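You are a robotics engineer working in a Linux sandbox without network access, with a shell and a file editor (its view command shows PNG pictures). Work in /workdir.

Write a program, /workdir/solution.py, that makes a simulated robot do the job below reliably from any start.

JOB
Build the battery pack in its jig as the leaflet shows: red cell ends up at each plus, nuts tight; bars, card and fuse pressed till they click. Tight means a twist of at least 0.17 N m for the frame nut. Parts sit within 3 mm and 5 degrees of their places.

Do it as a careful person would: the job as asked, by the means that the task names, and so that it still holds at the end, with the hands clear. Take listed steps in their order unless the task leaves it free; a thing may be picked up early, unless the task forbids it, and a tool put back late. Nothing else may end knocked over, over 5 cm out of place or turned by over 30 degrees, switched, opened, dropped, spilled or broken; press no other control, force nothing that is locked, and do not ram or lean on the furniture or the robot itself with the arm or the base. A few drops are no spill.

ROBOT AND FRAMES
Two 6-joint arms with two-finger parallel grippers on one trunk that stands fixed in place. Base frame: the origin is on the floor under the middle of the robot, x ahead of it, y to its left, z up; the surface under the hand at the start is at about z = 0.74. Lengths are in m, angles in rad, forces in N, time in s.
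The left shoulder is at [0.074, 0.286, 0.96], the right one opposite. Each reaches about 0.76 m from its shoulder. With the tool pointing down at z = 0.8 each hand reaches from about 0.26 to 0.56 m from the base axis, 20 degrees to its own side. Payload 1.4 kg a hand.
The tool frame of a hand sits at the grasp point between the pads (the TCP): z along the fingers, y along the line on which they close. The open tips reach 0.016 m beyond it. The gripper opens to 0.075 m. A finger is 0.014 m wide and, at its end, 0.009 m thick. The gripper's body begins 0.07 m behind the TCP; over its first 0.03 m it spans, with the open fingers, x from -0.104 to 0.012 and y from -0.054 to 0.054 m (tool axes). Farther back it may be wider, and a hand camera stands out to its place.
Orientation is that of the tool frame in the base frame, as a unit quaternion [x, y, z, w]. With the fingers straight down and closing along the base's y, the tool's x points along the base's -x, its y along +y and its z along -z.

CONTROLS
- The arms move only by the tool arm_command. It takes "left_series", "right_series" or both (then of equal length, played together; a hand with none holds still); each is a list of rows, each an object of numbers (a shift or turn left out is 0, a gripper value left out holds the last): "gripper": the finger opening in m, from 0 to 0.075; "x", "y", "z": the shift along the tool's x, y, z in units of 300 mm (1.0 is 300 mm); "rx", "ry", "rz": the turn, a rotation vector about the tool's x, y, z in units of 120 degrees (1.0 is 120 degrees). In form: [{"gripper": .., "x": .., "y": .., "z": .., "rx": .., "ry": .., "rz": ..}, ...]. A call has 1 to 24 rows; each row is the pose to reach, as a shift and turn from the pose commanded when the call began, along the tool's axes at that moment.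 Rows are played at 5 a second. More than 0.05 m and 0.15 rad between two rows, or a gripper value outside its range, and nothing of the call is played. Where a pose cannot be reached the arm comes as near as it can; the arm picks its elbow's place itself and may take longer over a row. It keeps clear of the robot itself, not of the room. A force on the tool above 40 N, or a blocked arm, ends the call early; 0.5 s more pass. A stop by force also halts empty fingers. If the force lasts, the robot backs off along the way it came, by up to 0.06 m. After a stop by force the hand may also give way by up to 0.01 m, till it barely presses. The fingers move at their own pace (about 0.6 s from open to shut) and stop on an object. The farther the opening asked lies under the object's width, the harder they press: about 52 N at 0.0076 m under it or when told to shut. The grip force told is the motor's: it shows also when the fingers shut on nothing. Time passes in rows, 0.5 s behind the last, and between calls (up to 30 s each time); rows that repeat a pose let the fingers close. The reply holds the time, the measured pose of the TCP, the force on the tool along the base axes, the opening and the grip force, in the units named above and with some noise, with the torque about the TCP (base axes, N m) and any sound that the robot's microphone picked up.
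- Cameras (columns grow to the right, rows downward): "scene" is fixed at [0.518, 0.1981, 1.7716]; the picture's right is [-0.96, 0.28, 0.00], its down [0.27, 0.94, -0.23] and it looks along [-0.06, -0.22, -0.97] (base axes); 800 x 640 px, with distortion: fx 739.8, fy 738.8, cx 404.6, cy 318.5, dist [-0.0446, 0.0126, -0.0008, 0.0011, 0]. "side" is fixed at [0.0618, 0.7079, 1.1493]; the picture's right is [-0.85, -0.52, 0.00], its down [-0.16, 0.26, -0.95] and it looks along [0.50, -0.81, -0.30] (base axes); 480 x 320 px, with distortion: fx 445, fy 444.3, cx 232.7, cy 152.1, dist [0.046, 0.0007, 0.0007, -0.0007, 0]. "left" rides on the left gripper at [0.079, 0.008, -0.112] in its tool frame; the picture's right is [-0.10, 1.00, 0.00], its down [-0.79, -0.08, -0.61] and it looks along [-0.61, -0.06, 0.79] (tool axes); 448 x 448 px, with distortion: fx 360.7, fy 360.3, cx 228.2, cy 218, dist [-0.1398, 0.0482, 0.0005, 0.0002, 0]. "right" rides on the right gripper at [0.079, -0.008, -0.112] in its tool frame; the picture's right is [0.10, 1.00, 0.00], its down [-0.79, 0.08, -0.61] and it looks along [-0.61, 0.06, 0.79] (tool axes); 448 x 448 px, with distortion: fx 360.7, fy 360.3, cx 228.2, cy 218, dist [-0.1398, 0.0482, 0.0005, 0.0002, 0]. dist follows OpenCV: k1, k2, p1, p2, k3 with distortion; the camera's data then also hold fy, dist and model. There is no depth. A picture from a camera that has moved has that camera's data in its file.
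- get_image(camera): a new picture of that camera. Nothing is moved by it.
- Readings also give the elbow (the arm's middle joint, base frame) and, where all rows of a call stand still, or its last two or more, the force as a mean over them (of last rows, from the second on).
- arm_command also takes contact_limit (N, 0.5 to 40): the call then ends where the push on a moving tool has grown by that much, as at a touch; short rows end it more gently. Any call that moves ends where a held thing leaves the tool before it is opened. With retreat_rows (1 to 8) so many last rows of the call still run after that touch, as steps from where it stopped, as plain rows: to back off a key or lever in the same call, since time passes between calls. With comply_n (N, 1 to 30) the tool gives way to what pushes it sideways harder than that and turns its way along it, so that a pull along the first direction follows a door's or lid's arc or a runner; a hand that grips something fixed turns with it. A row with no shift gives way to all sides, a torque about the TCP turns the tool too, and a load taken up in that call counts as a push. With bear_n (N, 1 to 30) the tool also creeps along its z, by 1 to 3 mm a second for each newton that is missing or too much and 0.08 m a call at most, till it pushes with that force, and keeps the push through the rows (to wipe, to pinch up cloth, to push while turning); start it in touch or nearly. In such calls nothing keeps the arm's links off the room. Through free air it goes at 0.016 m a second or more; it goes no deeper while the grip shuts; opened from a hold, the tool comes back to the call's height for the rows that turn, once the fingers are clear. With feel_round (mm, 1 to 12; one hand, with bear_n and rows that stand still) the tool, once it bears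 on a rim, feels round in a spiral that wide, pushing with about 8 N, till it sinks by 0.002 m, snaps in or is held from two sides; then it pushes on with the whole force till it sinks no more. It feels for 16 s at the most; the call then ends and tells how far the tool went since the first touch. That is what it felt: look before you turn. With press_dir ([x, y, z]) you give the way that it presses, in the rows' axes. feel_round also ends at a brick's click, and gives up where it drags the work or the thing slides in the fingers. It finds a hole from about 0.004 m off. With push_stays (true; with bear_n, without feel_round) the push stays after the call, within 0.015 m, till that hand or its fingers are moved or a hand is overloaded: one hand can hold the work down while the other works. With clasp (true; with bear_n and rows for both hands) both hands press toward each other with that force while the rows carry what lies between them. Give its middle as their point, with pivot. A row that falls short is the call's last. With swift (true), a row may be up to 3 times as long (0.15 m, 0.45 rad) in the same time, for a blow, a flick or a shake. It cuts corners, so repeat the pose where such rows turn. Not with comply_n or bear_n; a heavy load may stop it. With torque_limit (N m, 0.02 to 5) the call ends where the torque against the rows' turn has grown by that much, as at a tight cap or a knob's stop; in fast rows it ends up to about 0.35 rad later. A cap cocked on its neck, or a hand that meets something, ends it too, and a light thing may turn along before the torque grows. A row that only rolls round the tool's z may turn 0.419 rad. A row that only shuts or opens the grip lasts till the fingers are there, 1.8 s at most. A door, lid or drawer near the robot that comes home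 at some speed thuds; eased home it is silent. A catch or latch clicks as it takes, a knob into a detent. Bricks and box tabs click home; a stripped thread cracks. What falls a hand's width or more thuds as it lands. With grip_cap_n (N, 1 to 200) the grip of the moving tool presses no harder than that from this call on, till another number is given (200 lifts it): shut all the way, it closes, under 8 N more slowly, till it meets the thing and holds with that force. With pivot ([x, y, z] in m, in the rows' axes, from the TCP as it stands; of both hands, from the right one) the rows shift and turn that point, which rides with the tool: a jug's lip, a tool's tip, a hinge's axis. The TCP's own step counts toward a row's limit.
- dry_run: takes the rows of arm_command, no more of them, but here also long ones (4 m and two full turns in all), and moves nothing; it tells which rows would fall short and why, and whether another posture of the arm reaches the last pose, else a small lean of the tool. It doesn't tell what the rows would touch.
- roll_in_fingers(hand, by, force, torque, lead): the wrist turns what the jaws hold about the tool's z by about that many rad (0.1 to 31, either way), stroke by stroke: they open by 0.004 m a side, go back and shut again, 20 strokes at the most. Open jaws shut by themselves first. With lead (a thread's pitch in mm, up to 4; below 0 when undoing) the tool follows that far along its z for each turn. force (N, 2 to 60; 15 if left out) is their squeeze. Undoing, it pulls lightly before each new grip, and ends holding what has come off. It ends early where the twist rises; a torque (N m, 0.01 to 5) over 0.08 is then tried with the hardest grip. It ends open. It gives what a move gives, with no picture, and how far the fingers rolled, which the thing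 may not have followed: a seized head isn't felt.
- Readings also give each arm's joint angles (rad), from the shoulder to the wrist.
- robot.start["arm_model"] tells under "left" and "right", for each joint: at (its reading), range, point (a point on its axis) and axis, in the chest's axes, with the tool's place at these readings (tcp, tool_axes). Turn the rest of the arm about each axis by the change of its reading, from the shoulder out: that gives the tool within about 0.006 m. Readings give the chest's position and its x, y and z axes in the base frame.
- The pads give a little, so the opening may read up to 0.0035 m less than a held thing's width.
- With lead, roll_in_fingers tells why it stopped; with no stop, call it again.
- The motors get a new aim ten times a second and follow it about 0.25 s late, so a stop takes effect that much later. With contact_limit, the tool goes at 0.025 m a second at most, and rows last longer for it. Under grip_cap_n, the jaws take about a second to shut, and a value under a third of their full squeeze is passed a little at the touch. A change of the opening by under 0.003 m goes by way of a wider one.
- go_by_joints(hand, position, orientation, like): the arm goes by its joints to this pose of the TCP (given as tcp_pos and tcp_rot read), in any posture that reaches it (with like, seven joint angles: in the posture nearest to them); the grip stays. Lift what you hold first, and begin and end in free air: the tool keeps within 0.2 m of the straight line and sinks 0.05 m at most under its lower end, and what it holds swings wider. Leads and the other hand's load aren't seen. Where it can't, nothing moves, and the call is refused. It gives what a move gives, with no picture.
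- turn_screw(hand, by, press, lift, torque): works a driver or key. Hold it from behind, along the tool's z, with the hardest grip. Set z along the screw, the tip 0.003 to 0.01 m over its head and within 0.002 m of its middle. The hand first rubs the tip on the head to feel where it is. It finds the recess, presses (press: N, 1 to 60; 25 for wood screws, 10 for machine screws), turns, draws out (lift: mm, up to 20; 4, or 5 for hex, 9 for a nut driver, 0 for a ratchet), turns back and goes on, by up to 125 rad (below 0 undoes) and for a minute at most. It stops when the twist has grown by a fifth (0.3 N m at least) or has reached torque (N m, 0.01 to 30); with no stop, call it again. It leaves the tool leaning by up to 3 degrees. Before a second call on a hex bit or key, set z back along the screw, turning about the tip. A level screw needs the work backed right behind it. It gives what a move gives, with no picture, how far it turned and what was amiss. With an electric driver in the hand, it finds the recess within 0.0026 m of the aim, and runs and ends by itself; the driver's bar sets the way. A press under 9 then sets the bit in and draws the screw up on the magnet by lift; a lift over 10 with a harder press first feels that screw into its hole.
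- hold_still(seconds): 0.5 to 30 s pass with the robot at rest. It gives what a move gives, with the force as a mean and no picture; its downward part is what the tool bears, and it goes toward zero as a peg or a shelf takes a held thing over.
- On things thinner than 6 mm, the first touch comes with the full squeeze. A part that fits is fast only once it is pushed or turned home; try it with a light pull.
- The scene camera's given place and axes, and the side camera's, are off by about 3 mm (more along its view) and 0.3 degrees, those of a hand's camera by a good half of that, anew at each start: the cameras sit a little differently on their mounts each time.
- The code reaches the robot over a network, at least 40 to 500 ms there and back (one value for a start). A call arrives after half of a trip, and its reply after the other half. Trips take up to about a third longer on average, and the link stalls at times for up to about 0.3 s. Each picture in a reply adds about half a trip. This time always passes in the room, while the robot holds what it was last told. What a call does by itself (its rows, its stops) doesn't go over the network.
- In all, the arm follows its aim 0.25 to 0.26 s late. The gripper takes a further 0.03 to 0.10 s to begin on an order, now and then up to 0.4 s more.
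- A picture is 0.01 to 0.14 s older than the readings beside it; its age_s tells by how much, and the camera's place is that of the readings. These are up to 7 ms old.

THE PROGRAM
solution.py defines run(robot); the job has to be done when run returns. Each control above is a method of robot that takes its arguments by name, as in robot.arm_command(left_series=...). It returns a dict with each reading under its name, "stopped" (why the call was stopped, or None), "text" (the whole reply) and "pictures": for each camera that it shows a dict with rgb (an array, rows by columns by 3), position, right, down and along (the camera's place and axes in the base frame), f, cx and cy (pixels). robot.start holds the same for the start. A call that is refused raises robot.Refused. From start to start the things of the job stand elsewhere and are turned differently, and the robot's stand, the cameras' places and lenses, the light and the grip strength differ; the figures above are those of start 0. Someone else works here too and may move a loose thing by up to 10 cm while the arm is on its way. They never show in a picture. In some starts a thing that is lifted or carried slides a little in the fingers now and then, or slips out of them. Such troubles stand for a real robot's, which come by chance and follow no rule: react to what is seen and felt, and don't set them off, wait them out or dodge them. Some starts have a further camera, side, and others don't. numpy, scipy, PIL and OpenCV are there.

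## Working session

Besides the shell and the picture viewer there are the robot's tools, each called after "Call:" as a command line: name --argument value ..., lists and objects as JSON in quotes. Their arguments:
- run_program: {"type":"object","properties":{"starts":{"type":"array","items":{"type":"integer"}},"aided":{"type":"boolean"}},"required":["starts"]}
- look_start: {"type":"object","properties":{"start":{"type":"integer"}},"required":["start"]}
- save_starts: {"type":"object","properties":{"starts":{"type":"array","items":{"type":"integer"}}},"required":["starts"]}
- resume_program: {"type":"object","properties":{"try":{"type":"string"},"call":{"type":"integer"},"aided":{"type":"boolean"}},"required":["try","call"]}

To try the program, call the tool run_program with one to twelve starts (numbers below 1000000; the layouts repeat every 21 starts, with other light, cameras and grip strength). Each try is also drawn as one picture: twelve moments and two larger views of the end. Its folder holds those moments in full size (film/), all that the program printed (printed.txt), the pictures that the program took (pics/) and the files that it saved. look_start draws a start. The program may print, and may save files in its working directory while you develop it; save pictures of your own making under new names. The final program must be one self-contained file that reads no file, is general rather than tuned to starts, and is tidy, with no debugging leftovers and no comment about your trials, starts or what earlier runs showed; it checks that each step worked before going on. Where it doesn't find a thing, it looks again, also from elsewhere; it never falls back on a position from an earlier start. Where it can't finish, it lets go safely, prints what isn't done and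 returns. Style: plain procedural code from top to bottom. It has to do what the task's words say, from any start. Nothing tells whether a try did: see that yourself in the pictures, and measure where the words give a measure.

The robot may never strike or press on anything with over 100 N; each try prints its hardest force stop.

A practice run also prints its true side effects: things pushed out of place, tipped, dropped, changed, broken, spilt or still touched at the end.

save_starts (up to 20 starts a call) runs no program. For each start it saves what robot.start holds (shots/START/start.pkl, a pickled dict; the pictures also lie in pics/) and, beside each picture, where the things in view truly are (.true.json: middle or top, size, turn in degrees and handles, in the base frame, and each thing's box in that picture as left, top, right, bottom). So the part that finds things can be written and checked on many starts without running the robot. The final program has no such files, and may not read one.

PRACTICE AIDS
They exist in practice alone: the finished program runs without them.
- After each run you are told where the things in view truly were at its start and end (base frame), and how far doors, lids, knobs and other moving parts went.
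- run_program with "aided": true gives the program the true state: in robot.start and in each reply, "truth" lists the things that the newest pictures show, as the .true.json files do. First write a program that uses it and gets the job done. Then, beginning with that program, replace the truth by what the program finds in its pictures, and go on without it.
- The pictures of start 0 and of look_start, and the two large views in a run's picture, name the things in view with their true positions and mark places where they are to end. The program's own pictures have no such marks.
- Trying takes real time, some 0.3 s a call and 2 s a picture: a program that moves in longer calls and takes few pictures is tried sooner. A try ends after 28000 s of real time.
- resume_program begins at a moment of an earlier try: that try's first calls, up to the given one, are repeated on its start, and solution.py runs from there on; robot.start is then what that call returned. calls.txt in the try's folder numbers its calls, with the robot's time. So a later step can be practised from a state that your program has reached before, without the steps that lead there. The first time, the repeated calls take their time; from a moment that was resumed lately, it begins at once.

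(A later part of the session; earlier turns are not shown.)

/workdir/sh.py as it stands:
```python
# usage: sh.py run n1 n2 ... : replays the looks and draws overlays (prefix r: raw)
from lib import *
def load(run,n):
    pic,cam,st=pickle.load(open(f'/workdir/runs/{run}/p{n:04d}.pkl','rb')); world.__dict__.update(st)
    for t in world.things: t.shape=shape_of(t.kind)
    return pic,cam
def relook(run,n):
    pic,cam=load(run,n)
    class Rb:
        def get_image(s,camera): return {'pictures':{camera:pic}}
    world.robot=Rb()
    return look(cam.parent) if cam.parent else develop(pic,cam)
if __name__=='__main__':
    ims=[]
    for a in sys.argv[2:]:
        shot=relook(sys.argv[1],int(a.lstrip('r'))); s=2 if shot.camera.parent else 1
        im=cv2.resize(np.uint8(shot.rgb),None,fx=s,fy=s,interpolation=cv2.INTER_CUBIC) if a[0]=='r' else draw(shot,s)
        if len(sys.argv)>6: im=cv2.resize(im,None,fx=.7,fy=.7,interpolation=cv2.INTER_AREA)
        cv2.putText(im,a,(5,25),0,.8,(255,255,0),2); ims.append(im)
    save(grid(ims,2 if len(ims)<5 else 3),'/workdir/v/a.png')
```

```bash
cd /workdir; cat dev/hooks.py dev/cfg.py dev/run1.py dev/short.py; cat build.py ed.py lg.sh ev.sh
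```

```text
import pickle,os,time,traceback
from PIL import Image
np.set_printoptions(linewidth=200,suppress=True,precision=2)
D=Record(n=0,t=0,t0=time.time(),pics=0,cap=3300)
import builtins
LOG=open('log.txt','a',buffering=1)
def print(*a,**k): builtins.print(*a,**{**k,'file':LOG})
def say(*a): print(*a); builtins.print(*a)
def fmt(v): return '['+' '.join(f'{x:.1f}' for x in v)+']'
def six(v): return fmt(np.asarray(v)*[1,1,1,57.3,57.3,57.3])
class Spy:
    def __init__(s,r): s.r=r; s.start=r.start; s.Refused=r.Refused
    def __getattr__(s,name):
        f=getattr(s.r,name)
        def g(**k):
            if time.time()-D.t0>D.cap: raise SystemError('real-time cap')
            r=f(**k); D.n+=1
            if 'time' in r:
                D.t=r['time']; h=k.get('hand') or ('left' if 'left_series' in k else 'right'); rows=k.get(h+'_series',[])
                std=('time','left','right','chest')
                extra=[l for l in r['text'].split('\n') if not l.startswith(std) or 'hand' in l[:12]]
                last=[rows[-1].get(c,0)*300 for c in 'xyz'] if rows else []
                a=[x for x in world.arms if x.name==h][0]
                print(f"  {D.n} t{D.t:.0f} {name[:4]} {h[0]} n{len(rows)} d{fmt(a.read[:3,:3]@last) if rows else ''} got{fmt(read_pose(r,h)[:3,3]-a.read[:3,3])} F{fmt(r[h+'_wrist_force'])}{' Mz%.2f G%.0f'%(r[h+'_moment'][2],r[h+'_grasp_force']) if 'torque_limit' in k or 'grip_cap_n' in k else ''} gap{r[h+'_finger_gap']*1000:.1f}",{a:b for a,b in k.items() if 'series' not in a} or '',r['stopped'] or '',*extra)
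            elif name=='dry_run': print(' ',D.n,'dry',r['text'][:100])
            return r
        return g
def draw(shot,s=2):
    im=cv2.resize(np.uint8(shot.rgb),None,fx=s,fy=s,interpolation=cv2.INTER_CUBIC)
    pl=placed(known())
    if pl:
        sg=in_sight(shot,where(shot.camera),pl,pl)
        for p in pixels_of(shot,sg.edges[:,:3]): cv2.circle(im,tuple(np.round(((p+.5)*s-.5)*16).astype(int)),9,(255,0,255),-1,cv2.LINE_AA,4)
    return im
def state():
    return {k:v for k,v in world.__dict__.items() if k not in('robot','last','faults')}
def slim():
    for t in world.things: t.__dict__.pop('grips',None); t.__dict__.pop('result',None)
def checkpoint(extra=None):
    slim(); pickle.dump((state(),D.n,extra),open(f'ck{D.n:04d}.pkl','wb')); print('CHECKPOINT',D.n,f'real {time.time()-D.t0:.0f}s')
_develop=develop
def develop(picture,camera):
    shapes=[t.__dict__.pop('shape') for t in world.things]; slim()
    pickle.dump((picture,camera,state()),open(f'p{D.n:04d}.pkl','wb'))
    for t,s in zip(world.things,shapes): t.shape=s
    return _develop(picture,camera)
_look=look
def look(arm):
    before=where(arm); loc=[t.local for t in world.things]
    shot=_look(arm); out=[]
    for t,l in zip(world.things,loc):
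        if t.found and t.seen is not None:
            d=offset(l,t.local); big=length(d[:3])>.4 or t is arm.held
            if big or not t.seen: out.append(f"{t.kind}{'' if t.seen else '!!'} {t.result.support:.2f}/{t.result.colour:.2f}"+(six(d) if big else '') if t.result else t.kind+'!!none')
    print(f'  {D.n} look {arm.name[0]} hand',six(offset(before,where(arm))),' '.join(out))
    return shot
_pick=pick
def pick(leg):
    pit=lambda M:round(np.arctan2(-M[2,0],-M[2,2])/DEG)
    if leg.spot: print(f"PICK w{leg.width:.0f} to {leg.spot.base.kind} lean {offset(leg.spot.local,leg.spot.held)[4]:.2f} {leg.thing.kind} {leg.arm.name} at{fmt(where(leg.thing)[:3,3])} cost {leg.cost:.1f} legs {len(leg.legs)} pitch {pit(where(leg.thing)@leg.grip)}/{pit(pose_of(leg.spot)@leg.grip)} pad{fmt(apply(leg.grip,(0,0,PAD)))}")
    return _pick(leg)
def restore(robot,path):
    st,D.n,extra=pickle.load(open(path,'rb')); world.__dict__.update(st); world.robot=robot
    for t in world.things: t.shape=shape_of(t.kind)
    for s,n in zip(world.seats,leaflet_steps()): s.__dict__.update({k:v for k,v in n.__dict__.items() if k not in ('part','done')})
    return extra
def rel(thing,spot):
    d=offset(pose_of(spot),where(thing)); R=where(spot.base)[:3,:3].T
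    return fmt(R@(where(thing)[:3,3]-pose_of(spot)[:3,3]))+fmt(R@pose_of(spot)[:3,:3]@d[3:]*57.3)
_in=is_in
def is_in(thing,spot,h):
    v=_in(thing,spot,h)
    if getattr(D,'lastin',None)==(D.n,v): return v
    D.lastin=(D.n,v); print(f'      in? {v} {thing.kind} out {standing_out(thing,spot):.1f}',rel(thing,spot)); return v
def traced(name):
    f=globals()[name]
    def g(arm,*a,**o):
        t=arm.held if getattr(D,'held',None) is arm.held else None
        b=t and rel(t,D.spot); f(arm,*a,**o)
        if t: print('      '+name,t.kind,b.split(']')[0]+'] ->',rel(t,D.spot))
    globals()[name]=g
traced('lower'); traced('bear_down')
_lu=line_up
def line_up(arm,spot,aim,rim): D.spot=spot; D.held=arm.held; print('    AIM',fmt(aim),round(rim,1)); return _lu(arm,spot,aim,rim)
_pd0=put_down
def put_down(arm,spot): D.spot=spot; D.held=arm.held; print('PUT',arm.held.kind,fmt(pose_of(spot)[:3,3])); return _pd0(arm,spot)
_pp=plan_press
def plan_press(thing):
    w=_pp(thing); M=where(thing)@w[1]; print('THUMB',thing.kind,w[0].name,'z',M[:3,2],'x',M[:3,0]); return w
_sd=slide_doubt
def slide_doubt(shot,thing):
    d=_sd(shot,thing)
    if d[0]>.5: print('      SLID',thing.kind,d[0])
    return d
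_ch=clear_hands
def clear_hands(): print('CLEAR HANDS'); _ch()
_pd=plan_drag
def plan_drag(thing):
    w=_pd(thing)
    if w: M=where(thing)@w.tool; print('DRAG',w.pressed,thing.kind,w.arm.name,fmt(where(thing)[:3,3]),'shift',fmt(w.shift),'z',M[:3,2],'x',M[:3,0])
    return w
_lose=lose
def lose(thing): print('LOSE',thing.kind,fmt(where(thing)[:3,3])); _lose(thing)
_search=search
def search(shot,thing,turns,least):
    _search(shot,thing,turns,least)
    if D.n>8: print('   search',thing.kind,least,thing.seen,[(round(r[0],2),fmt((where(r[1])@r[2])[:3,3]),round(r[2][2,2],1)) for r in world.last[:2]])
_nt=note_trouble
def note_trouble(trouble):
    if not isinstance(trouble,Trouble): print('EXCEPTION',''.join(traceback.format_exception(trouble)[-4:]))
    print('TROUBLE',end=' '); _nt(trouble)
_att=attempt
def attempt(step,*a):
    _att(step,*a)
    if step is advance and a[0].done:
        D.out.append(f"{a[0].kind[:4]} {D.t-D.last:.0f}"); D.last=D.t; print('SEAT',D.out[-1],f'real {time.time()-D.t0:.0f}')
D.out=[]; D.last=0
_pf=plan_fetch
def plan_fetch(thing):
    w=_pf(thing)
    if w: print('FETCH',thing.kind,w.roll)
    return w
CAP=4200; DROPS={127:[2,6],131:[3,8,16],135:[4,7,14],137:[1,10,15]}
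_sink=sink_in
def sink_in(arm,spot):
    i=[s.done for s in world.seats].index(False)
    if i in D.drops:
        D.drops.remove(i); j=route(arm,hand_over(arm,spot,60)); n=np.random.default_rng(D.n).integers(3,len(j)*7//10); sweep(arm,j[:n+9])
        t=arm.held; print('DROP',t.kind,fmt(where(t)[:3,3])); set_fingers(arm,t.width+8); set_fingers(arm,0); check_hold(arm)
    _sink(arm,spot)
_run=run
def run(robot):
    robot=Spy(robot); D.cap=CAP; D.drops=list(DROPS.get(int(os.getcwd().split('start')[-1]),[]))
    try: _run(robot); look_from_above()
    except SystemError: D.out.append('CAP')
    except Exception: traceback.print_exc(file=__import__('sys').stdout)
    say(', '.join(D.out),'| NOT DONE:',[s.kind for s in world.seats if not s.done],f'real {time.time()-D.t0:.0f}')
_hm=height_map
D.ghosts=False
def height_map(things):
    extra=[]
    if D.ghosts and any(t is world.seats[0].part for t in things) and len(things)>5:
        for s in world.seats[9:15]:
            extra.append(Record(kind='x',shape=shape_of(s.kind),parent=world.seats[0].part,local=s.local,slot=slice(STATES-6,STATES)))
    return _hm(list(things)+extra)
def probe():
    front=world.leaflets.argmax(0); cols=np.flatnonzero(world.leaflets.any(0)&(np.abs(MAP_Y)<230))
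    y=float(np.clip(-200,MAP_Y[cols[0]]+60,MAP_Y[cols[-1]]-60)); xf=MAP_X[front[int((y-MAP_Y[0])/CELL)]]; arm=world.arms[1]
    say('leaflet front',xf,y,MAP_Y[cols[[0,-1]]])
    for h,p in ((110,55),(160,65),(210,70),(260,75)):
        yaw=np.arctan2(y+286,xf-74); T=pointing_down((xf-50,y,table_level()+h),yaw,p*DEG)@pose((0,0,-TIP))
        travel(arm,T,0); T2=pose((h/1.9+70,0,0))@T
        for _ in range(3):
            r=go(arm,T2,5,contact_limit=4); say('PROBE',h,fmt(apply(where(arm),(0,0,TIP))-(xf,y,table_level())),fmt(arm.force),r['stopped'])
            if length(arm.force)>6 or not r['stopped']: break
        go(arm,T)
_sink=sink_in
def sink_in(arm,spot):
    if D.drop:
        D.drop-=1; j=route(arm,hand_over(arm,spot,60)); n=np.random.default_rng(D.n).integers(3,len(j)*6//10); sweep(arm,j[:n+9])
        t=arm.held; print('DROP',t.kind,fmt(where(t)[:3,3])); set_fingers(arm,t.width+8); set_fingers(arm,0); check_hold(arm)
    _sink(arm,spot)
_install=install
def install(arm,seat,spot):
    if seat.kind in ('frame','nut') or seat.kind.endswith('bar'):
        if D.drop: sink_in(arm,spot)
        t=arm.held; look(arm); put_down(arm,spare_spot(arm)); seat.done=True; return
    _install(arm,seat,spot)
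def fill(*a,**k): return _fill(*a,**k)
def _fill(mask, pixels, value=1): cv2.fillConvexPoly(mask, cv2.convexHull(np.int32(np.round(np.clip(pixels, -9999, 9999)))), value)
def run(robot):
    robot=Spy(robot); k=int(os.getcwd().split('start')[-1]); D.cap=CAP; D.drop=0
    try:
        set_up(robot); get_bearings()
        if k in PROBES: probe()
        for i in [0]+DROPS.get(k,[15,16]):
            seat=world.seats[i]; D.drop=int(k in DROPS and i>0); D.ghosts=i>14 and k not in DROPS
            for _ in range(9):
                if not seat.done: attempt(advance,seat)
            if not seat.done: D.out.append(seat.kind+' FAILED')
        [park(a) for a in world.arms]; look_from_above()
    except SystemError: D.out.append('CAP')
    except Exception: traceback.print_exc(file=__import__('sys').stdout)
    say(', '.join(D.out),f'real {time.time()-D.t0:.0f}')
import sys,glob,os
parts=['a_geom','col']+sorted(os.path.basename(p)[:-3] for p in glob.glob('/workdir/src/[b-y]_*.py'))
text=''.join(open(f'/workdir/src/{p}.py').read() for p in parts if os.path.exists(f'/workdir/src/{p}.py'))
for extra in sys.argv[1:]: text+='\n\n'+open(extra).read()
open('/workdir/solution.py','w').write(text.rstrip()+'\n')
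print(len(text.splitlines()),'lines')
def sub(f,a,b,n=1):
    f='/workdir/src/'+f+'.py' if '/' not in f else f
    s=open(f).read(); assert a in s,(f,a); open(f,'w').write(s.replace(a,b,n))
def cut(f,a,b,new):
    f='/workdir/src/'+f+'.py' if '/' not in f else f
    s=open(f).read(); i=s.index(a); j=s.index(b,i+1) if b else len(s); open(f,'w').write(s[:i]+new+s[j:])
#!/bin/bash
# lg.sh run [from] [to]
f=/workdir/runs/$1/log.txt; [ -f $f ] || f=/workdir/runs/$1/printed.txt
sed -e "s/; the commanded pose now lies on the row's line, as far along as the tool got//g; s/the force on the tool changed by as much as was asked/TOUCH/g; s/'grip_cap_n'/cap/; s/'torque_limit'/tl/; s/ {'contact_limit': 5}//; s/; the commanded pose is now the measured one//g; s/, 'press_dir': \[[^]]*\]//; s/stopped in row [0-9]* ([a-z]* hand): //g; s/stops so far: [0-9]*, the hardest at [0-9]* N//; s/np.float64//g; s/ (the readings are from after the stop)//g; s/it sank and bears again, or is held from two sides/SANK/g; s/the [a-z]* tool went since the first touch://; s/the force on the tool passed its limit at/FORCE/g; s/ arm_ / /; s/-0\.0\b/0/g; s/ 0\.0\b/ 0/g" $f | awk -v a=${2:-0} -v b=${3:-99999} '{ if ($1 ~ /^[0-9]+$/) n=$1+0; if (n>=a && n<=b) print }' | cut -c1-${W:-260}
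#!/bin/bash
# key events
/workdir/lg.sh $1 $2 $3 | grep -v "^  [0-9]* \(look\|dry\)\|^   search\|CHECKP\|^PROBE" | awk '!/^  [0-9]+ t/ || /bear_n|heard|FORCE|roll|blocked|reach/' | sed "s/ n[0-9]* d\[[^]]*\]//; s/{'contact_limit': 5}//; s/^ *//" | cut -c1-${W:-150} | uniq
```

```bash
cd /workdir; grep -h "reach" runs/02[4-9]*/log.txt | grep -v "^TROUBLE" | sed 's/.*gap[0-9.]*//' | cut -c1-260 | sed 's/[0-9]\+/N/g' | sort | uniq -c | sort -rn | head; echo; grep -h "heard" runs/02[4-9]*/log.txt | sed 's/.*heard/heard/' | sed 's/[0-9]\+/N/g' | cut -c1-80 | sort | uniq -c | sort -rn; cat u2.py
```

```text
     97   N dry every row is in reach
     47    right hand out of reach, approached as far as the arm can: row N (row N: the arm would meet the robot's body; short by N.N m and N.N rad) stops so far: N, the hardest at N N
     18 the yellow bar cannot be reached
     18 the card cannot be reached
      9  {'contact_limit': N}  right hand out of reach, approached as far as the arm can: row N (row N: the arm would meet the robot's body; short by N.N m and N.N rad) stops so far: N, the hardest at N N
      8    left hand out of reach, approached as far as the arm can: row N (row N: the arm would meet the robot's body; short by N.N m and N.N rad)
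      3    right hand out of reach, approached as far as the arm can: row N (row N: joint N at its end (N is at the shoulder); short by N.N m and N.N rad)
      2  {'bear_n': N, 'press_dir': [N.N, -N.N, N.N], 'feel_round': N} stopped in row N (right hand): it sank and bears again, or is held from two sides; the commanded pose is now the measured one right hand out of reach
      1  {'bear_n': N, 'press_dir': [N.N, N.N, N.N], 'feel_round': N} stopped in row N (right hand): it sank and bears again, or is held from two sides; the commanded pose is now the measured one right hand out of rea
      1  {'bear_n': N, 'press_dir': [N.N, -N.N, N.N], 'feel_round': N} stopped in row N (right hand): it sank and bears again, or is held from two sides; the commanded pose is now the measured one right hand out of reac

     41 heard: snap stopped in row N (right hand): it sank and bears again, or is held f
     14 heard: snap
     11 heard: snap stopped in row N (left hand): it sank and bears again, or is held fr
      9 heard: thud
      7 heard: snap stopped in row N (right hand): the force on the tool changed by as m
      6 heard: snap stops so far: N, the hardest at N N stopped in row N (right hand): i
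      5 heard: snap stopped in row N (left hand): the force on the tool changed by as mu
      4 heard: snap stops so far: N, the hardest at N N
      3 heard: pop
      2 heard: thud stopped in row N (left hand): the held thing left the tool; the comm
      2 heard: snap stops so far: N, the hardest at N N stopped in row N (right hand): t
      2 heard: snap stops so far: N, the hardest at N N stopped in row N (left hand): th
      2 heard: snap stops so far: N, the hardest at N N stopped in row N (left hand): it
      1 heard: thud, thud stops so far: N, the hardest at N N
      1 heard: thud stops so far: N, the hardest at N N
      1 heard: pop, pop
      1 heard: pop stops so far: N, the hardest at N N
      1 heard: pop stopped in row N (right hand): the force on the tool changed by as mu
      1 heard: pop stopped in row N (left hand): the force on the tool changed by as muc
import re,glob,numpy as np
pat=re.compile(r'^  (\d+) t\d+ arm_ (\w) n(\d+) d\[([^]]*)\] got\[([^]]*)\] F\[([^]]*)\] gap(\S+) (.*)')
for f in sorted(glob.glob('runs/029_*/log.txt')):
    rows=[]
    for l in open(f):
        m=pat.match(l)
        rows.append((int(m[1]),m[2],*[np.array(m[k].split(),float) for k in (4,5,6)],float(m[7]),m[8]) if m else l)
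    for i,r in enumerate(rows):
        if isinstance(r,tuple) and 'bear_n' in r[6]:
            j=i+1; out=[]
            while isinstance(rows[j],tuple): out.append(rows[j]); j+=1
            if out:
                F=r[4]; n=np.linalg.norm(F)
                print(f[14:17],r[0],r[1],re.findall(r"bear_n': (\d+)",r[6])[0],'feel' if 'feel' in r[6] else '    ',f'gap{r[5]:.0f} F{n:.1f}',' '.join(f"|d{np.linalg.norm(o[2]):.0f} r{o[4]@F/n/n:+.2f}{' POP' if 'pop' in o[6] else ''}" for o in out[:4]), 'SNAP' if 'snap' in r[6] else '', r[6][r[6].find('}')+1:][:50])
```

```bash
cd /workdir; for r in runs/024* runs/029*; do echo "$r snaps $(grep -c 'heard: snap' $r/log.txt) pops $(grep -c 'heard: pop' $r/log.txt) troubles $(grep -c ^TROUBLE $r/log.txt) $(tail -1 $r/log.txt | sed 's/.*| NOT DONE/NOT DONE/' | cut -c1-140)"; done; cat lib.py; cat r1.py; cat p1.py; cat u3.py
```

```text
runs/024_start106 snaps 2 pops 0 troubles 0 hold 54, plus 55, plus 47, plus 31, plus 31, minu 36, minu 48, minu 33, minu 31, fram 42, nut 482, nut 235, blue 35, yell 38 real 2454
runs/024_start107 snaps 5 pops 0 troubles 0 hold 88, plus 40, plus 41, plus 47, plus 50, minu 95, minu 66, minu 60, minu 94, fram 104, nut 283, nut 298, blue 42, yell 43, red  52, card
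runs/024_start109 snaps 6 pops 1 troubles 0 hold 38, plus 40, plus 30, plus 34, plus 32, minu 34, minu 32, minu 36, minu 30, fram 79, nut 230, nut 266, blue 39, yell 37, red  70, card 
runs/024_start112 snaps 4 pops 0 troubles 0 hold 67, plus 53, plus 94, plus 43, plus 39, minu 43, minu 87, minu 41, minu 53, fram 51, nut 366, nut 279, blue 44, yell FAILED 0, red  110
runs/024_start113 snaps 3 pops 0 troubles 0 hold 74, plus 48, plus 43, plus 37, plus 60, minu 40, minu 40, minu 39, minu 44, fram 46, nut 310, nut 263, blue 44, yell 43, red  264, card
runs/024_start114 snaps 5 pops 0 troubles 0 hold 78, plus 33, plus 28, plus 35, plus 31, minu 34, minu 29, minu 32, minu 41, fram 33, nut 211, nut 237, blue 40, yell 51, red  38, card 
runs/024_start117 snaps 5 pops 0 troubles 0 hold 62, plus 54, plus 141, plus 28, plus 84, minu 96, minu 66, minu 45, minu 32, fram 40, nut 349, nut 225, blue 31, yell 32, red  61, card
runs/024_start120 snaps 5 pops 0 troubles 0 hold 43, plus 34, plus 55, plus 30, plus 32, minu 104, minu 46, minu 47, minu 32, fram 62, nut 223, nut 267, blue 30, yell 45, red  41, card
runs/024_start122 snaps 1 pops 0 troubles 0 hold 58, plus 40, plus 36, plus 41, plus 35, minu 83, minu 70, minu 33, minu 63, fram 44, nut 247, nut 273, blue 43 real 1990
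runs/024_start124 snaps 5 pops 0 troubles 0 hold 42, plus 40, plus 31, plus 34, plus 45, minu 33, minu 33, minu 37, minu 32, fram 42, nut 237, nut 232, blue 40, yell 34, red  32, card 
runs/029_start126 snaps 4 pops 1 troubles 31 NOT DONE: ['fuse'] real 4204
runs/029_start127 snaps 5 pops 0 troubles 2 NOT DONE: [] real 3251
runs/029_start128 snaps 7 pops 2 troubles 7 NOT DONE: [] real 3713
runs/029_start130 snaps 5 pops 0 troubles 1 NOT DONE: [] real 3119
runs/029_start131 snaps 4 pops 0 troubles 27 NOT DONE: ['fuse'] real 4172
runs/029_start133 snaps 0 pops 0 troubles 13 NOT DONE: ['frame', 'nut', 'nut', 'blue bar', 'yellow bar', 'red bar', 'card', 'fuse'] real 4200
runs/029_start134 snaps 4 pops 0 troubles 19 NOT DONE: ['fuse'] real 3917
runs/029_start135 snaps 5 pops 1 troubles 5 NOT DONE: ['fuse'] real 4224
runs/029_start137 snaps 3 pops 0 troubles 13 NOT DONE: ['card', 'fuse'] real 4201
runs/029_start139 snaps 5 pops 0 troubles 1 NOT DONE: [] real 3249
runs/029_start140 snaps 3 pops 0 troubles 6 NOT DONE: ['card', 'fuse'] real 4201
runs/029_start143 snaps 0 pops 0 troubles 18 NOT DONE: ['minus cell', 'frame', 'nut', 'nut', 'blue bar', 'yellow bar', 'red bar', 'card', 'fuse'] real 2202
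import pickle,time,sys,os,glob
def source(parts):
    return ''.join(open(f'/workdir/src/{p}.py').read() for p in parts)
PARTS=['a_geom','col']+sorted(os.path.basename(p)[:-3] for p in glob.glob('/workdir/src/[b-y]_*.py'))
for p in PARTS: exec(compile(open(f'/workdir/src/{p}.py').read(),p+'.py','exec'))
from PIL import Image
np.set_printoptions(linewidth=200,suppress=True,precision=2)
def save(a,p): Image.fromarray(a).save(p)
def grid(ims,n):
    h=max(i.shape[0] for i in ims); w=max(i.shape[1] for i in ims)
    out=np.zeros((h*((len(ims)+n-1)//n),w*n,3),np.uint8)
    for k,i in enumerate(ims): out[(k//n)*h:(k//n)*h+i.shape[0],(k%n)*w:(k%n)*w+i.shape[1]]=i
    return out
def getviews(run):
    L,s=pickle.load(open(f'/workdir/runs/{run}/log.pkl','rb')); V=[]
    for l in L:
        if 'pic' in l[2]:
            c=dict(l[2]['pic']); c['name']=l[1]['camera']; c['state']=l[2]['state']; V.append(c)
    return V,s
def logged(c):
    for a in world.arms:
        note_pose(a,camera_pose(c)@np.linalg.inv(a.mount) if a.name==c['name'] else read_pose(c['state'],a.name)); a.gap=1000*c['state'][a.name+'_finger_gap']
    return develop(c,world.scene if c['name']=='scene' else [a for a in world.arms if a.name==c['name']][0].camera)
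def draw(shot,s=2,extra=()):
    im=cv2.resize(np.uint8(shot.rgb),None,fx=s,fy=s,interpolation=cv2.INTER_CUBIC)
    cs,_=cv2.findContours(cv2.resize(shot.mask,None,fx=s,fy=s),cv2.RETR_LIST,cv2.CHAIN_APPROX_NONE); cv2.drawContours(im,cs,-1,(0,255,255),1)
    pl=placed(known())+list(extra)
    if pl:
        sg=in_sight(shot,where(shot.camera),pl,pl)
        for p in pixels_of(shot,sg.edges[:,:3]): cv2.circle(im,tuple(np.round(((p+.5)*s-.5)*16).astype(int)),9,(255,0,255),-1,cv2.LINE_AA,4)
    return im
def logrun(k): return getviews(f'008_start{k}' if k<12 else f'009_start{k}')
# replay a search: r1.py run n kind
from sh import *
pic,cam=load(sys.argv[1],int(sys.argv[2])); shot=develop(pic,cam)
if cam.parent: align(shot)
t=[t for t in world.things if t.kind==sys.argv[3]][0]; t.seen=None; t.found=False; t.not_at=t.not_at[:1] or [np.zeros(3)]
t0=time.time(); search(shot,t,RESTS[t.kind],1); print(time.time()-t0,t.seen)
for r in world.last[:5]:
    M=moved(where(r[1])@r[2],r[4].motion); print(round(r[0],2),round(r[4].support,2),apply(M,t.shape.middle),M[2,:3],r[3])
from lib import *
pit=lambda M:round(np.arctan2(-M[2,0],-M[2,2])/DEG)
yaw=lambda M:round(np.arctan2(M[0,1],M[1,1])/-DEG)
only=os.environ.get('ONLY')
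for k in map(int,sys.argv[1:]):
    world.__dict__.update(pickle.load(open(f'v/w{k}.pkl','rb'))); world.seats=leaflet_steps()
    for a in world.arms: a.failures=[]
    done=[]; out=[]; t0=time.time()
    for s in world.seats:
        c=[t for t in known(*done) if t.kind==s.kind]
        if not c: out.append(s.kind+' MISSING'); continue
        t=c[0]
        for n in range(7 if not only or s.kind in only else 0):
            p=choose_leg(c,s)
            if p:
                t=p.thing; H=where(p.spot.base)@p.spot.held@p.grip
                if p.cost>6 or p.spot.short or only: out.append(f"{s.kind} {''.join('LR'[l[1]] for l in p.legs)} {p.cost:.0f} w{p.width:.0f} p{pit(where(t)@p.grip)}/{pit(H)} y{yaw(H)} {p.spot.base.kind[:6]}{' lean%.0f'%(offset(p.spot.local,p.spot.held)[4]*57) if p.spot.short else ''}")
                settle(t,p.spot.base,p.spot.local,np.zeros(6))
                if p.spot.base.kind==s.base:
                    if p.spot.short:
                        try: a,tool=plan_press(t); M=where(t)@tool; out.append(f'thumb {a.name} p{pit(M)} y{yaw(M)}')
                        except Trouble as e: out.append(str(e))
                    break
                continue
            f=plan_fetch(t)
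            if f:
                M=where(t)@f.grip; a=f.arm; print('fetch',t.kind,where(t)[:2,3].round(),a.name,f.roll,pit(M),yaw(M),apply(f.grip,PADS))
                keep=t.parent,t.local; settle(t,a,np.linalg.inv(f.grip),np.zeros(6)); a.held=t; t.width=f.width; r=a.read; a.read=reading_for(a,M)
                sp=spare_spot(a); a.held=None; a.read=r; settle(t,sp.base,sp.local,np.zeros(6)); out.append(f'FETCH {t.kind} {where(t)[:3,3].round()}'); continue
            w=plan_drag(t)
            if not w: out.append('UNREACHABLE '+t.kind); break
            arm,tool,shift=w.arm,w.tool,w.shift; out.append('pressed' if w.pressed else 'pushed')
            M=where(t)@tool; out.append(f'DRAG {s.kind} {where(t)[:2,3].round()} a{np.arctan2(where(t)[1,1],where(t)[0,1])/DEG:.0f} {arm.name} {shift[:2].round()} p{pit(M)} y{yaw(M)}'); t.local=pose(shift)@t.local
        done.append(t); settle(t,first(s.base),s.local,np.zeros(6))
    print(k,where(first('jig'))[:2,3].round(),f'{time.time()-t0:.0f}s',' | '.join(out),flush=True)
import re,glob,sys
for kind in ('card','fuse'):
  for f in sorted(glob.glob(f'runs/{sys.argv[1]}_*/log.txt'),key=lambda f:int(f.split('start')[1].split('/')[0])%21):
    st=int(f.split('start')[1].split('/')[0]); out=[]; on=False
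    for l in open(f):
        if l.startswith('PICK'):
            on=f' {kind} ' in l
            if on:
                m=re.match(r'PICK w(\d+) to (\w+).* lean (\S+) \w+ (\w).* cost (\S+) legs \d pitch (\S+) pad\[(\S+) \S+ (\S+)\]',l); out.append(f"\n      w{m[1]} {m[4]} {m[2]} ln{m[3]} c{m[5]} p{m[6]} pad{m[7]},{m[8]}: ")
        elif l.startswith('SEAT') and on: out.append(' SEAT'); on=False
        elif on:
            m=re.match(r' +in\? (\w+) \w+ out (\S+)',l)
            if m: out.append(('*' if m[1]=='True' else '')+m[2]+' ')
            if l.startswith('TROUBLE'): out.append('!'+l[12:40].strip()+' ')
            if l.startswith('THUMB'): out.append('THUMB ')
    s=''.join(out)
    if s: print(kind,f[5:8],st,'L',st%21,s[6:700])
```

```bash
cd /workdir; python u3.py '02[6-9]' | cut -c1-220
```

```text
card 029 126 L 0  w60 r holder ln0.00 c5.4 p43/45 pad-7.0,30.0: 14.2 *1.9 *0.6  SEAT
card 028 0 L 0  w60 r holder ln0.00 c5.1 p43/45 pad-6.0,30.0: 13.4 *2.6 0.9 0.9 
      w60 r holder ln0.00 c6.4 p59/50 pad-6.0,30.0: !card is stuck in the pack *2.3 THUMB 2.8 !card is not fast in its plac *2.8 2.8 THUMB *1.4  SEAT
card 029 127 L 1  w60 r holder ln0.00 c4.7 p38/40 pad-7.0,30.0: 12.2 *1.9 *0.9  SEAT
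card 028 23 L 2  w6 r holder ln-0.23 c10.5 p5/5 pad0.0,34.0: *8.8 3.8 3.8 
      w60 l holder ln0.00 c7.4 p68/60 pad0.0,30.0: !card is not where it was !ard is to be seen !ard is to be seen 
card 029 128 L 2  w6 r holder ln-0.23 c10.0 p10/10 pad0.0,34.0: !right hand is held up *5.4 
      w6 r holder ln-0.23 c10.1 p19/20 pad0.0,34.0: 13.7 14.0 !right hand is held up 15.4 19.6 15.3 20.1 15.2 20.2 20.7 20.4 20.3 16.2 20.8 20.9 20.5 20.5 !card does not go into its pl !right hand is held up 
      w60 r node ln0.00 c26.7 p11/10 pad-7.0,30.0: 
      w60 r holder ln0.23 c17.3 p-15/75 pad-7.0,30.0: *7.7 *1.8 THUMB !card is not fast in its plac *0.0 THUMB *-1.5  SEAT
card 029 130 L 4  w6 r holder ln-0.23 c10.0 p10/10 pad0.0,34.0: *8.8 *2.2 THUMB *-0.1  SEAT
card 028 4 L 4  w6 r holder ln-0.23 c10.3 p10/10 pad0.0,37.0: 9.6 9.8 14.2 14.1 15.9 16.2 16.0 9.6 15.8 10.2 13.8 16.0 15.6 14.9 !card does not go into its pl 14.4 14.0 *3.0 
      w6 r holder ln-0.23 c10.6 p20/20 pad0.0,37.0: 17.3 11.6 18.0 !right hand is held up 17.4 17.0 *3.6 
      w6 r holder ln-0.23 c10.8 p-5/-5 pad0.0,37.0: !right hand is held up !right hand is held up !e is no room to put the card 
card 028 5 L 5  w6 r holder ln-0.23 c10.2 p0/0 pad0.0,34.0: 14.6 14.4 15.6 9.3 15.5 14.4 16.1 14.2 15.6 14.4 16.3 16.2 15.7 15.6 !card does not go into its pl 11.4 11.4 15.1 15.0 11.2 15.4 15.3 13.7 15.2 11.1 15.2 15.6 1
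      w60 r holder ln0.00 c7.4 p39/40 pad-7.0,30.0: !card is not where it was 
card 029 131 L 5  w60 r holder ln0.00 c8.0 p43/45 pad-6.0,30.0: *0.8 *0.7  SEAT
card 028 7 L 7  w60 r holder ln0.00 c6.2 p48/50 pad-3.0,34.0: 13.7 *2.5 0.6 0.6 
      w60 l holder ln0.00 c7.6 p62/55 pad-6.0,30.0: !card is stuck in the pack 2.4 2.4 
      w60 r holder ln0.00 c7.6 p60/55 pad-3.0,30.0: !card is stuck in the pack *5.1 5.1 THUMB 4.3 !card is not fast in its plac *4.3 4.3 THUMB *0.6  SEAT
card 028 29 L 8  w6 r holder ln-0.23 c10.3 p5/5 pad0.0,37.0: 9.6 9.6 15.8 14.9 15.0 14.7 14.5 14.3 15.1 *8.0 3.9 3.9 
      w60 l holder ln0.00 c6.8 p-13/-6 pad0.0,30.0: !card is stuck in the pack *7.6 7.6 THUMB 5.9 !card is not fast in its plac *5.9 5.9 THUMB 6.1 !card is not fast in its plac *6.1 6.1 THUMB 2.5 !card is not fast in its
      w60 l holder ln0.00 c21.6 p-16/-15 pad0.0,34.0: !card is stuck in the pack *3.4 3.4 THUMB 3.4 !card is not fast in its plac *3.4 3.4 THUMB !card is not fast in its plac 
      w29 r card ln0.28 c28.8 p-20/70 pad-7.6,26.0: 11.5 11.7 *7.7 
card 028 8 L 8  w6 r holder ln-0.23 c10.5 p5/5 pad0.0,34.0: 15.1 14.4 15.3 15.1 15.1 11.6 !right hand is held up *4.0 
      w6 r holder ln-0.23 c10.0 p15/15 pad0.0,34.0: 13.1 13.2 !right hand is held up *4.3 
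      w6 r holder ln-0.23 c12.8 p-4/-5 pad0.0,37.0: 16.6 10.9 9.6 14.9 9.3 9.9 15.6 15.4 15.0 *8.6 *2.3 THUMB *0.8  SEAT
      w29 r card ln0.28 c31.6 p-20/70 pad-7.6,22.0: *7.9 
card 029 134 L 8  w6 r holder ln-0.23 c10.5 p1/0 pad0.0,34.0: 15.8 *10.1 *1.4 THUMB *0.5  SEAT
      w29 r card ln-0.28 c28.1 p-25/65 pad7.6,22.0: 8.1 11.7 *7.8 
card 029 135 L 9  w60 r holder ln0.00 c6.4 p54/55 pad-3.0,30.0: 13.8 13.2 14.0 14.1 14.0 13.5 13.8 13.6 13.9 14.2 13.7 *3.9 *2.3 THUMB *-0.6  SEAT
card 028 31 L 10  w6 r holder ln0.00 c2.3 p10/10 pad0.0,34.0: !card slipped out of the fing !card cannot be reached !card cannot be reached !card cannot be reached !card cannot be reached !card cannot be reached !card ca
card 029 137 L 11  w60 r holder ln0.00 c8.3 p39/40 pad-7.0,30.0: !card slipped out of the fing 
      w60 r node ln0.00 c38.4 p29/-10 pad7.0,30.0: !card is not where it was !ard is to be seen 
card 029 139 L 13  w60 r holder ln0.00 c5.4 p44/45 pad-6.0,30.0: 14.1 12.8 13.9 14.1 14.1 *1.2 *1.8 THUMB *-0.4  SEAT
card 028 14 L 14  w6 r holder ln-0.23 c9.9 p10/10 pad0.0,34.0: 14.0 14.0 14.8 13.3 14.6 13.3 14.9 13.0 14.5 12.9 14.6 14.4 14.3 12.8 !card does not go into its pl 11.6 11.8 13.1 12.8 13.3 12.0 27.2 !right hand is held up
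card 028 35 L 14  w6 r holder ln-0.23 c10.5 p10/10 pad0.0,34.0: 9.1 14.9 9.8 15.5 9.8 15.2 16.1 16.2 11.4 11.6 !right hand is held up 15.9 16.4 16.2 *2.9 
      w6 r holder ln-0.23 c10.2 p-1/0 pad0.0,34.0: 12.5 12.1 !right hand is held up 14.8 14.5 16.5 16.2 13.9 16.6 !right hand is held up !right hand is held up 
      w6 r holder ln-0.23 c13.7 p0/0 pad0.0,34.0: *8.7 *2.3 THUMB *1.4  SEAT
card 029 140 L 14  w6 r holder ln-0.23 c10.8 p1/0 pad0.0,37.0: !right hand is held up 16.6 16.3 14.3 14.2 16.7 18.5 18.3 18.1 13.2 17.1 17.1 17.4 17.3 12.8 !card does not go into its pl *4.1 
      w6 r holder ln-0.23 c13.7 p5/5 pad0.0,34.0: 16.4 16.8 17.1 16.5 16.6 17.1 16.8 16.8 16.6 16.3 17.2 16.8 16.2 16.2 !card does not go into its pl 14.0 13.8 13.6 13.3 13.1 12.9 12.9 12.6 12.8 12.5 12.3 12.2 12.0 11.7 
      w60 r node ln0.00 c37.5 p11/10 pad-7.0,30.0: 
      w60 r card ln0.23 c28.2 p-25/65 pad-7.0,30.0: 11.5 12.2 11.5 
fuse 029 126 L 0  w29 r holder ln0.28 c14.5 p-5/85 pad-5.2,22.0: !right arm was stopped: stopp !e is no room to put the fuse !e is no room to put the fuse 
      w29 r holder ln0.00 c5.5 p45/45 pad-5.2,26.0: !fingers missed the fuse 
      w29 r holder ln0.00 c5.9 p55/55 pad-3.0,26.0: !fingers missed the fuse 
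      w29 r holder ln-0.28 c10.0 p25/25 pad-3.0,22.0: !fuse is not where it was 
      w29 r node ln-0.00 c19.9 p0/0 pad5.2,26.0: !fingers missed the fuse 
      w29 r holder ln0.00 c11.6 p55/55 pad-5.2,26.0: !fingers missed the fuse 
      w29 r holder ln0.00 c13.8 p40/40 pad-7.6,26.0: !fingers missed the fuse 
      w8 r holder ln0.28 c14.3 p15/15 pad0.0,26.0: !fingers missed the fuse 
      w8
fuse 028 0 L 0  w29 r node ln0.00 c21.4 p15/15 pad-7.6,26.0: 
      w29 r holder ln0.00 c7.1 p-25/65 pad-7.6,22.0: 10.6 11.3 *6.6 
fuse 029 127 L 1  w29 r node ln0.00 c19.1 p35/35 pad-7.6,22.0: 
      w29 r holder ln0.00 c7.8 p-25/65 pad-7.6,26.0: 11.0 *6.2 *0.7  SEAT
fuse 029 128 L 2  w29 r holder ln0.00 c9.2 p50/-40 pad7.6,26.0: 11.3 !right hand is held up 
      w29 r holder ln0.00 c13.9 p55/-35 pad7.6,26.0: !fuse is not where it was 
      w29 r holder ln0.00 c17.9 p70/-20 pad7.6,26.0: *4.7 *-0.7  SEAT
fuse 029 130 L 4  w29 r node ln0.00 c19.3 p40/40 pad-7.6,22.0: 
      w29 l holder ln0.00 c8.4 p-25/65 pad-7.6,26.0: 11.9 11.7 11.9 11.7 11.8 *7.2 *0.5  SEAT
fuse 029 131 L 5  w29 r holder ln0.28 c15.5 p-10/80 pad-5.2,22.0: !fuse slipped out of the fing 
      w29 r holder ln0.00 c8.2 p50/50 pad-3.0,26.0: !fingers missed the fuse 
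      w8 r holder ln0.28 c9.9 p10/10 pad0.0,26.0: !fuse is not where it was 
      w8 r holder ln-0.28 c10.2 p5/5 pad0.0,26.0: !fingers missed the fuse 
      w8 r holder ln-0.28 c10.5 p15/15 pad0.0,26.0: !fingers missed the fuse 
      w8 r holder ln0.28 c10.5 p20/20 pad0.0,29.0: !fingers missed the fuse 
      w8 r holder ln0.28 c10.9 p-5/-5 pad0.0,29.0: !fingers missed the fuse 
      w8 r holder ln-0.28 c11.0 p-5/-5 pad-0.0,29.0: !fingers missed the fuse 
      w8 r holder ln-0.28 c11.7 p25/25 pad0.0,29.0: !fingers missed the 
fuse 028 7 L 7  w29 r node ln0.00 c18.8 p15/15 pad-7.6,22.0: 
      w29 r holder ln0.00 c8.1 p-25/65 pad-7.6,22.0: 11.3 10.9 *6.7 *0.7  SEAT
fuse 028 29 L 8  w29 r card ln0.28 c28.8 p-20/70 pad-7.6,26.0: 11.5 11.7 *7.7 
      w8 r holder ln0.28 c10.3 p5/5 pad0.0,29.0: 11.5 12.2 
fuse 028 8 L 8  w29 r card ln0.28 c31.6 p-20/70 pad-7.6,22.0: *7.9 
fuse 029 134 L 8  w29 r card ln-0.28 c28.1 p-25/65 pad7.6,22.0: 8.1 11.7 *7.8 
      w8 r holder ln-0.28 c10.3 p5/5 pad0.0,29.0: 9.9 10.2 13.3 10.5 13.5 13.9 14.0 !right hand is held up !e is no room to put the fuse !e is no room to put the fuse 
      w8 r holder ln0.28 c13.6 p15/15 pad0.0,29.0: !fingers missed the fuse 
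      w8 r holder ln-0.28 c14.6 p15/15 pad0.0,29.0: !fingers missed the fuse 
      w8 r holder ln0.28 c18.6 p15/15 pad0.0,29.0: !fingers missed the fuse 
      w8 r holder ln-0.28 c19.6 p15/15 pad0.0,29.0: !fingers missed the fuse 
      w8 r holder ln0.28 c23.6 p15/15 pad0.0,29.0: !fingers missed the fuse 
      w8 r holder ln-0.28 c24.6 p15/15 pad0.0,29.0: !fingers missed the fuse 
fuse 029 135 L 9  w29 r node ln0.00 c19.2 p25/25 pad-7.6,22.0: 
      w29 r holder ln0.00 c10.1 p-25/65 pad-7.6,22.0: *6.4 
fuse 029 139 L 13  w29 r node ln0.00 c18.7 p25/25 pad-7.6,22.0: 
      w29 r holder ln0.00 c8.0 p-25/65 pad-7.6,26.0: 10.9 11.7 10.7 11.7 10.2 11.6 12.1 11.5 12.0 *6.6 *0.5  SEAT
fuse 028 35 L 14  w29 r node ln-0.00 c42.8 p15/15 pad-7.6,22.0: 
```

```bash
cd /workdir; cat sh.py sh2.py; grep -n "PICK.*card\|PICK.*fuse" runs/029_start135/log.txt runs/029_start139/log.txt runs/029_start140/log.txt runs/029_start134/log.txt| cut -c1-200
```

```text
# usage: sh.py run n1 n2 ... : replays the looks and draws overlays (prefix r: raw)
from lib import *
def load(run,n):
    pic,cam,st=pickle.load(open(f'/workdir/runs/{run}/p{n:04d}.pkl','rb')); world.__dict__.update(st)
    for t in world.things: t.shape=shape_of(t.kind)
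    return pic,cam
def relook(run,n):
    pic,cam=load(run,n)
    class Rb:
        def get_image(s,camera): return {'pictures':{camera:pic}}
    world.robot=Rb()
    return look(cam.parent) if cam.parent else develop(pic,cam)
if __name__=='__main__':
    ims=[]
    for a in sys.argv[2:]:
        shot=relook(sys.argv[1],int(a.lstrip('r'))); s=2 if shot.camera.parent else 1
        im=cv2.resize(np.uint8(shot.rgb),None,fx=s,fy=s,interpolation=cv2.INTER_CUBIC) if a[0]=='r' else draw(shot,s)
        if len(sys.argv)>6: im=cv2.resize(im,None,fx=.7,fy=.7,interpolation=cv2.INTER_AREA)
        cv2.putText(im,a,(5,25),0,.8,(255,255,0),2); ims.append(im)
    save(grid(ims,2 if len(ims)<5 else 3),'/workdir/v/a.png')
# crops round a part: sh2.py run kind size n...
from sh import *
ims=[]; size=int(sys.argv[3])
for a in sys.argv[4:]:
    shot=relook(sys.argv[1],int(a)); c=[t for t in world.things if t.kind==sys.argv[2]]; t=min(c,key=lambda t:length(where(t)[:3,3]-where(shot.camera.parent or world.table)[:3,3])); s=max(2,round(440/size))
    p=np.clip(pixels_of(shot,apply(where(t),t.shape.middle)[None])[0],size/2,np.array(shot.rgb.shape[1::-1])-size/2); x,y=np.int32((p-size/2)*s)
    raw=cv2.resize(np.uint8(shot.rgb),None,fx=s,fy=s,interpolation=cv2.INTER_CUBIC); ov=draw(shot,s)
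    im=np.vstack([i[y:y+size*s,x:x+size*s] for i in (raw,ov)]).copy(); cv2.putText(im,a,(5,25),0,.8,(255,255,0),2); ims.append(im)
save(grid(ims,4),'/workdir/v/a.png')
runs/029_start135/log.txt:1009:PICK w60 to holder lean 0.00 card right at[502.6 -187.1 746.6] cost 6.4 legs 1 pitch 54/55 pad[-3.0 0.0 30.0]
runs/029_start135/log.txt:1210:PICK w29 to node lean 0.00 fuse right at[379.8 -138.6 746.0] cost 19.2 legs 2 pitch 25/25 pad[-7.6 0.0 22.0]
runs/029_start135/log.txt:1228:PICK w29 to holder lean 0.00 fuse right at[308.9 -128.3 745.9] cost 10.1 legs 1 pitch -25/65 pad[-7.6 0.0 22.0]
runs/029_start139/log.txt:741:PICK w60 to holder lean 0.00 card right at[494.9 -431.6 741.1] cost 5.4 legs 1 pitch 44/45 pad[-6.0 0.0 30.0]
runs/029_start139/log.txt:860:PICK w29 to node lean 0.00 fuse right at[483.1 -511.7 740.5] cost 18.7 legs 2 pitch 25/25 pad[-7.6 0.0 22.0]
runs/029_start139/log.txt:879:PICK w29 to holder lean 0.00 fuse right at[315.1 -385.5 740.4] cost 8.0 legs 1 pitch -25/65 pad[-7.6 0.0 26.0]
runs/029_start140/log.txt:783:PICK w6 to holder lean -0.23 card right at[459.8 -396.0 739.8] cost 10.8 legs 1 pitch 1/0 pad[0.0 0.0 37.0]
runs/029_start140/log.txt:1035:PICK w6 to holder lean -0.23 card right at[459.2 -396.0 740.0] cost 13.7 legs 1 pitch 5/5 pad[0.0 0.0 34.0]
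runs/029_start140/log.txt:1628:PICK w60 to node lean 0.00 card right at[506.2 -398.3 756.0] cost 37.5 legs 2 pitch 11/10 pad[-7.0 0.0 30.0]
runs/029_start140/log.txt:1650:PICK w60 to card rack lean 0.23 card right at[369.2 -343.2 738.6] cost 28.2 legs 1 pitch -25/65 pad[-7.0 0.0 30.0]
runs/029_start134/log.txt:803:PICK w6 to holder lean -0.23 card right at[450.3 -406.7 746.9] cost 10.5 legs 1 pitch 1/0 pad[0.0 0.0 34.0]
runs/029_start134/log.txt:865:PICK w29 to card rack lean -0.28 fuse right at[385.6 -272.4 746.2] cost 28.1 legs 1 pitch -25/65 pad[7.6 -0.0 22.0]
runs/029_start134/log.txt:922:PICK w8 to holder lean -0.28 fuse right at[451.6 -408.0 748.0] cost 10.3 legs 1 pitch 5/5 pad[0.0 0.0 29.0]
runs/029_start134/log.txt:1055:PICK w8 to holder lean 0.28 fuse right at[450.3 -406.9 748.2] cost 13.6 legs 1 pitch 15/15 pad[0.0 0.0 29.0]
runs/029_start134/log.txt:1071:PICK w8 to holder lean -0.28 fuse right at[450.3 -406.9 748.2] cost 14.6 legs 1 pitch 15/15 pad[0.0 0.0 29.0]
runs/029_start134/log.txt:1089:PICK w8 to holder lean 0.28 fuse right at[450.3 -407.0 748.1] cost 18.6 legs 1 pitch 15/15 pad[0.0 0.0 29.0]
runs/029_start134/log.txt:1105:PICK w8 to holder lean -0.28 fuse right at[450.3 -407.0 748.1] cost 19.6 legs 1 pitch 15/15 pad[0.0 0.0 29.0]
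runs/029_start134/log.txt:1123:PICK w8 to holder lean 0.28 fuse right at[450.3 -407.0 748.1] cost 23.6 legs 1 pitch 15/15 pad[0.0 0.0 29.0]
runs/029_start134/log.txt:1139:PICK w8 to holder lean -0.28 fuse right at[450.3 -407.0 748.1] cost 24.6 legs 1 pitch 15/15 pad[0.0 0.0 29.0]
runs/029_start134/log.txt:1156:PICK w8 to holder lean 0.28 fuse right at[450.3 -407.0 748.1] cost 28.2 legs 1 pitch 5/5 pad[0.0 0.0 26.0]
runs/029_start134/log.txt:1172:PICK w8 to holder lean 0.28 fuse right at[450.3 -407.0 748.1] cost 28.6 legs 1 pitch 15/15 pad[0.0 0.0 29.0]
runs/029_start134/log.txt:1189:PICK w8 to holder lean -0.28 fuse right at[450.3 -407.0 748.0] cost 28.7 legs 1 pitch 5/5 pad[0.0 0.0 26.0]
runs/029_start134/log.txt:1206:PICK w8 to holder lean 0.28 fuse right at[450.3 -407.0 748.0] cost 28.8 legs 1 pitch -5/-5 pad[0.0 0.0 26.0]
runs/029_start134/log.txt:1224:PICK w8 to holder lean -0.28 fuse right at[450.4 -407.0 748.0] cost 29.6 legs 1 pitch 15/15 pad[0.0 0.0 29.0]
runs/029_start134/log.txt:1242:PICK w8 to holder lean 0.28 fuse right at[450.4 -407.0 748.0] cost 33.2 legs 1 pitch 5/5 pad[0.0 0.0 26.0]
runs/029_start134/log.txt:1260:PICK w8 to holder lean 0.28 fuse right at[450.4 -407.0 748.0] cost 33.6 legs 1 pitch 15/15 pad[0.0 0.0 29.0]
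runs/029_start134/log.txt:1278:PICK w8 to holder lean -0.28 fuse right at[450.4 -407.0 747.9] cost 33.7 legs 1 pitch 5/5 pad[0.0 0.0 26.0]
runs/029_start134/log.txt:1295:PICK w8 to holder lean 0.28 fuse right at[450.4 -407.0 747.9] cost 33.8 legs 1 pitch -5/-5 pad[0.0 0.0 26.0]
runs/029_start134/log.txt:1301:PICK w8 to holder lean -0.28 fuse right at[456.3 -398.8 747.9] cost 28.9 legs 1 pitch -5/-5 pad[-0.0 0.0 26.0]
```

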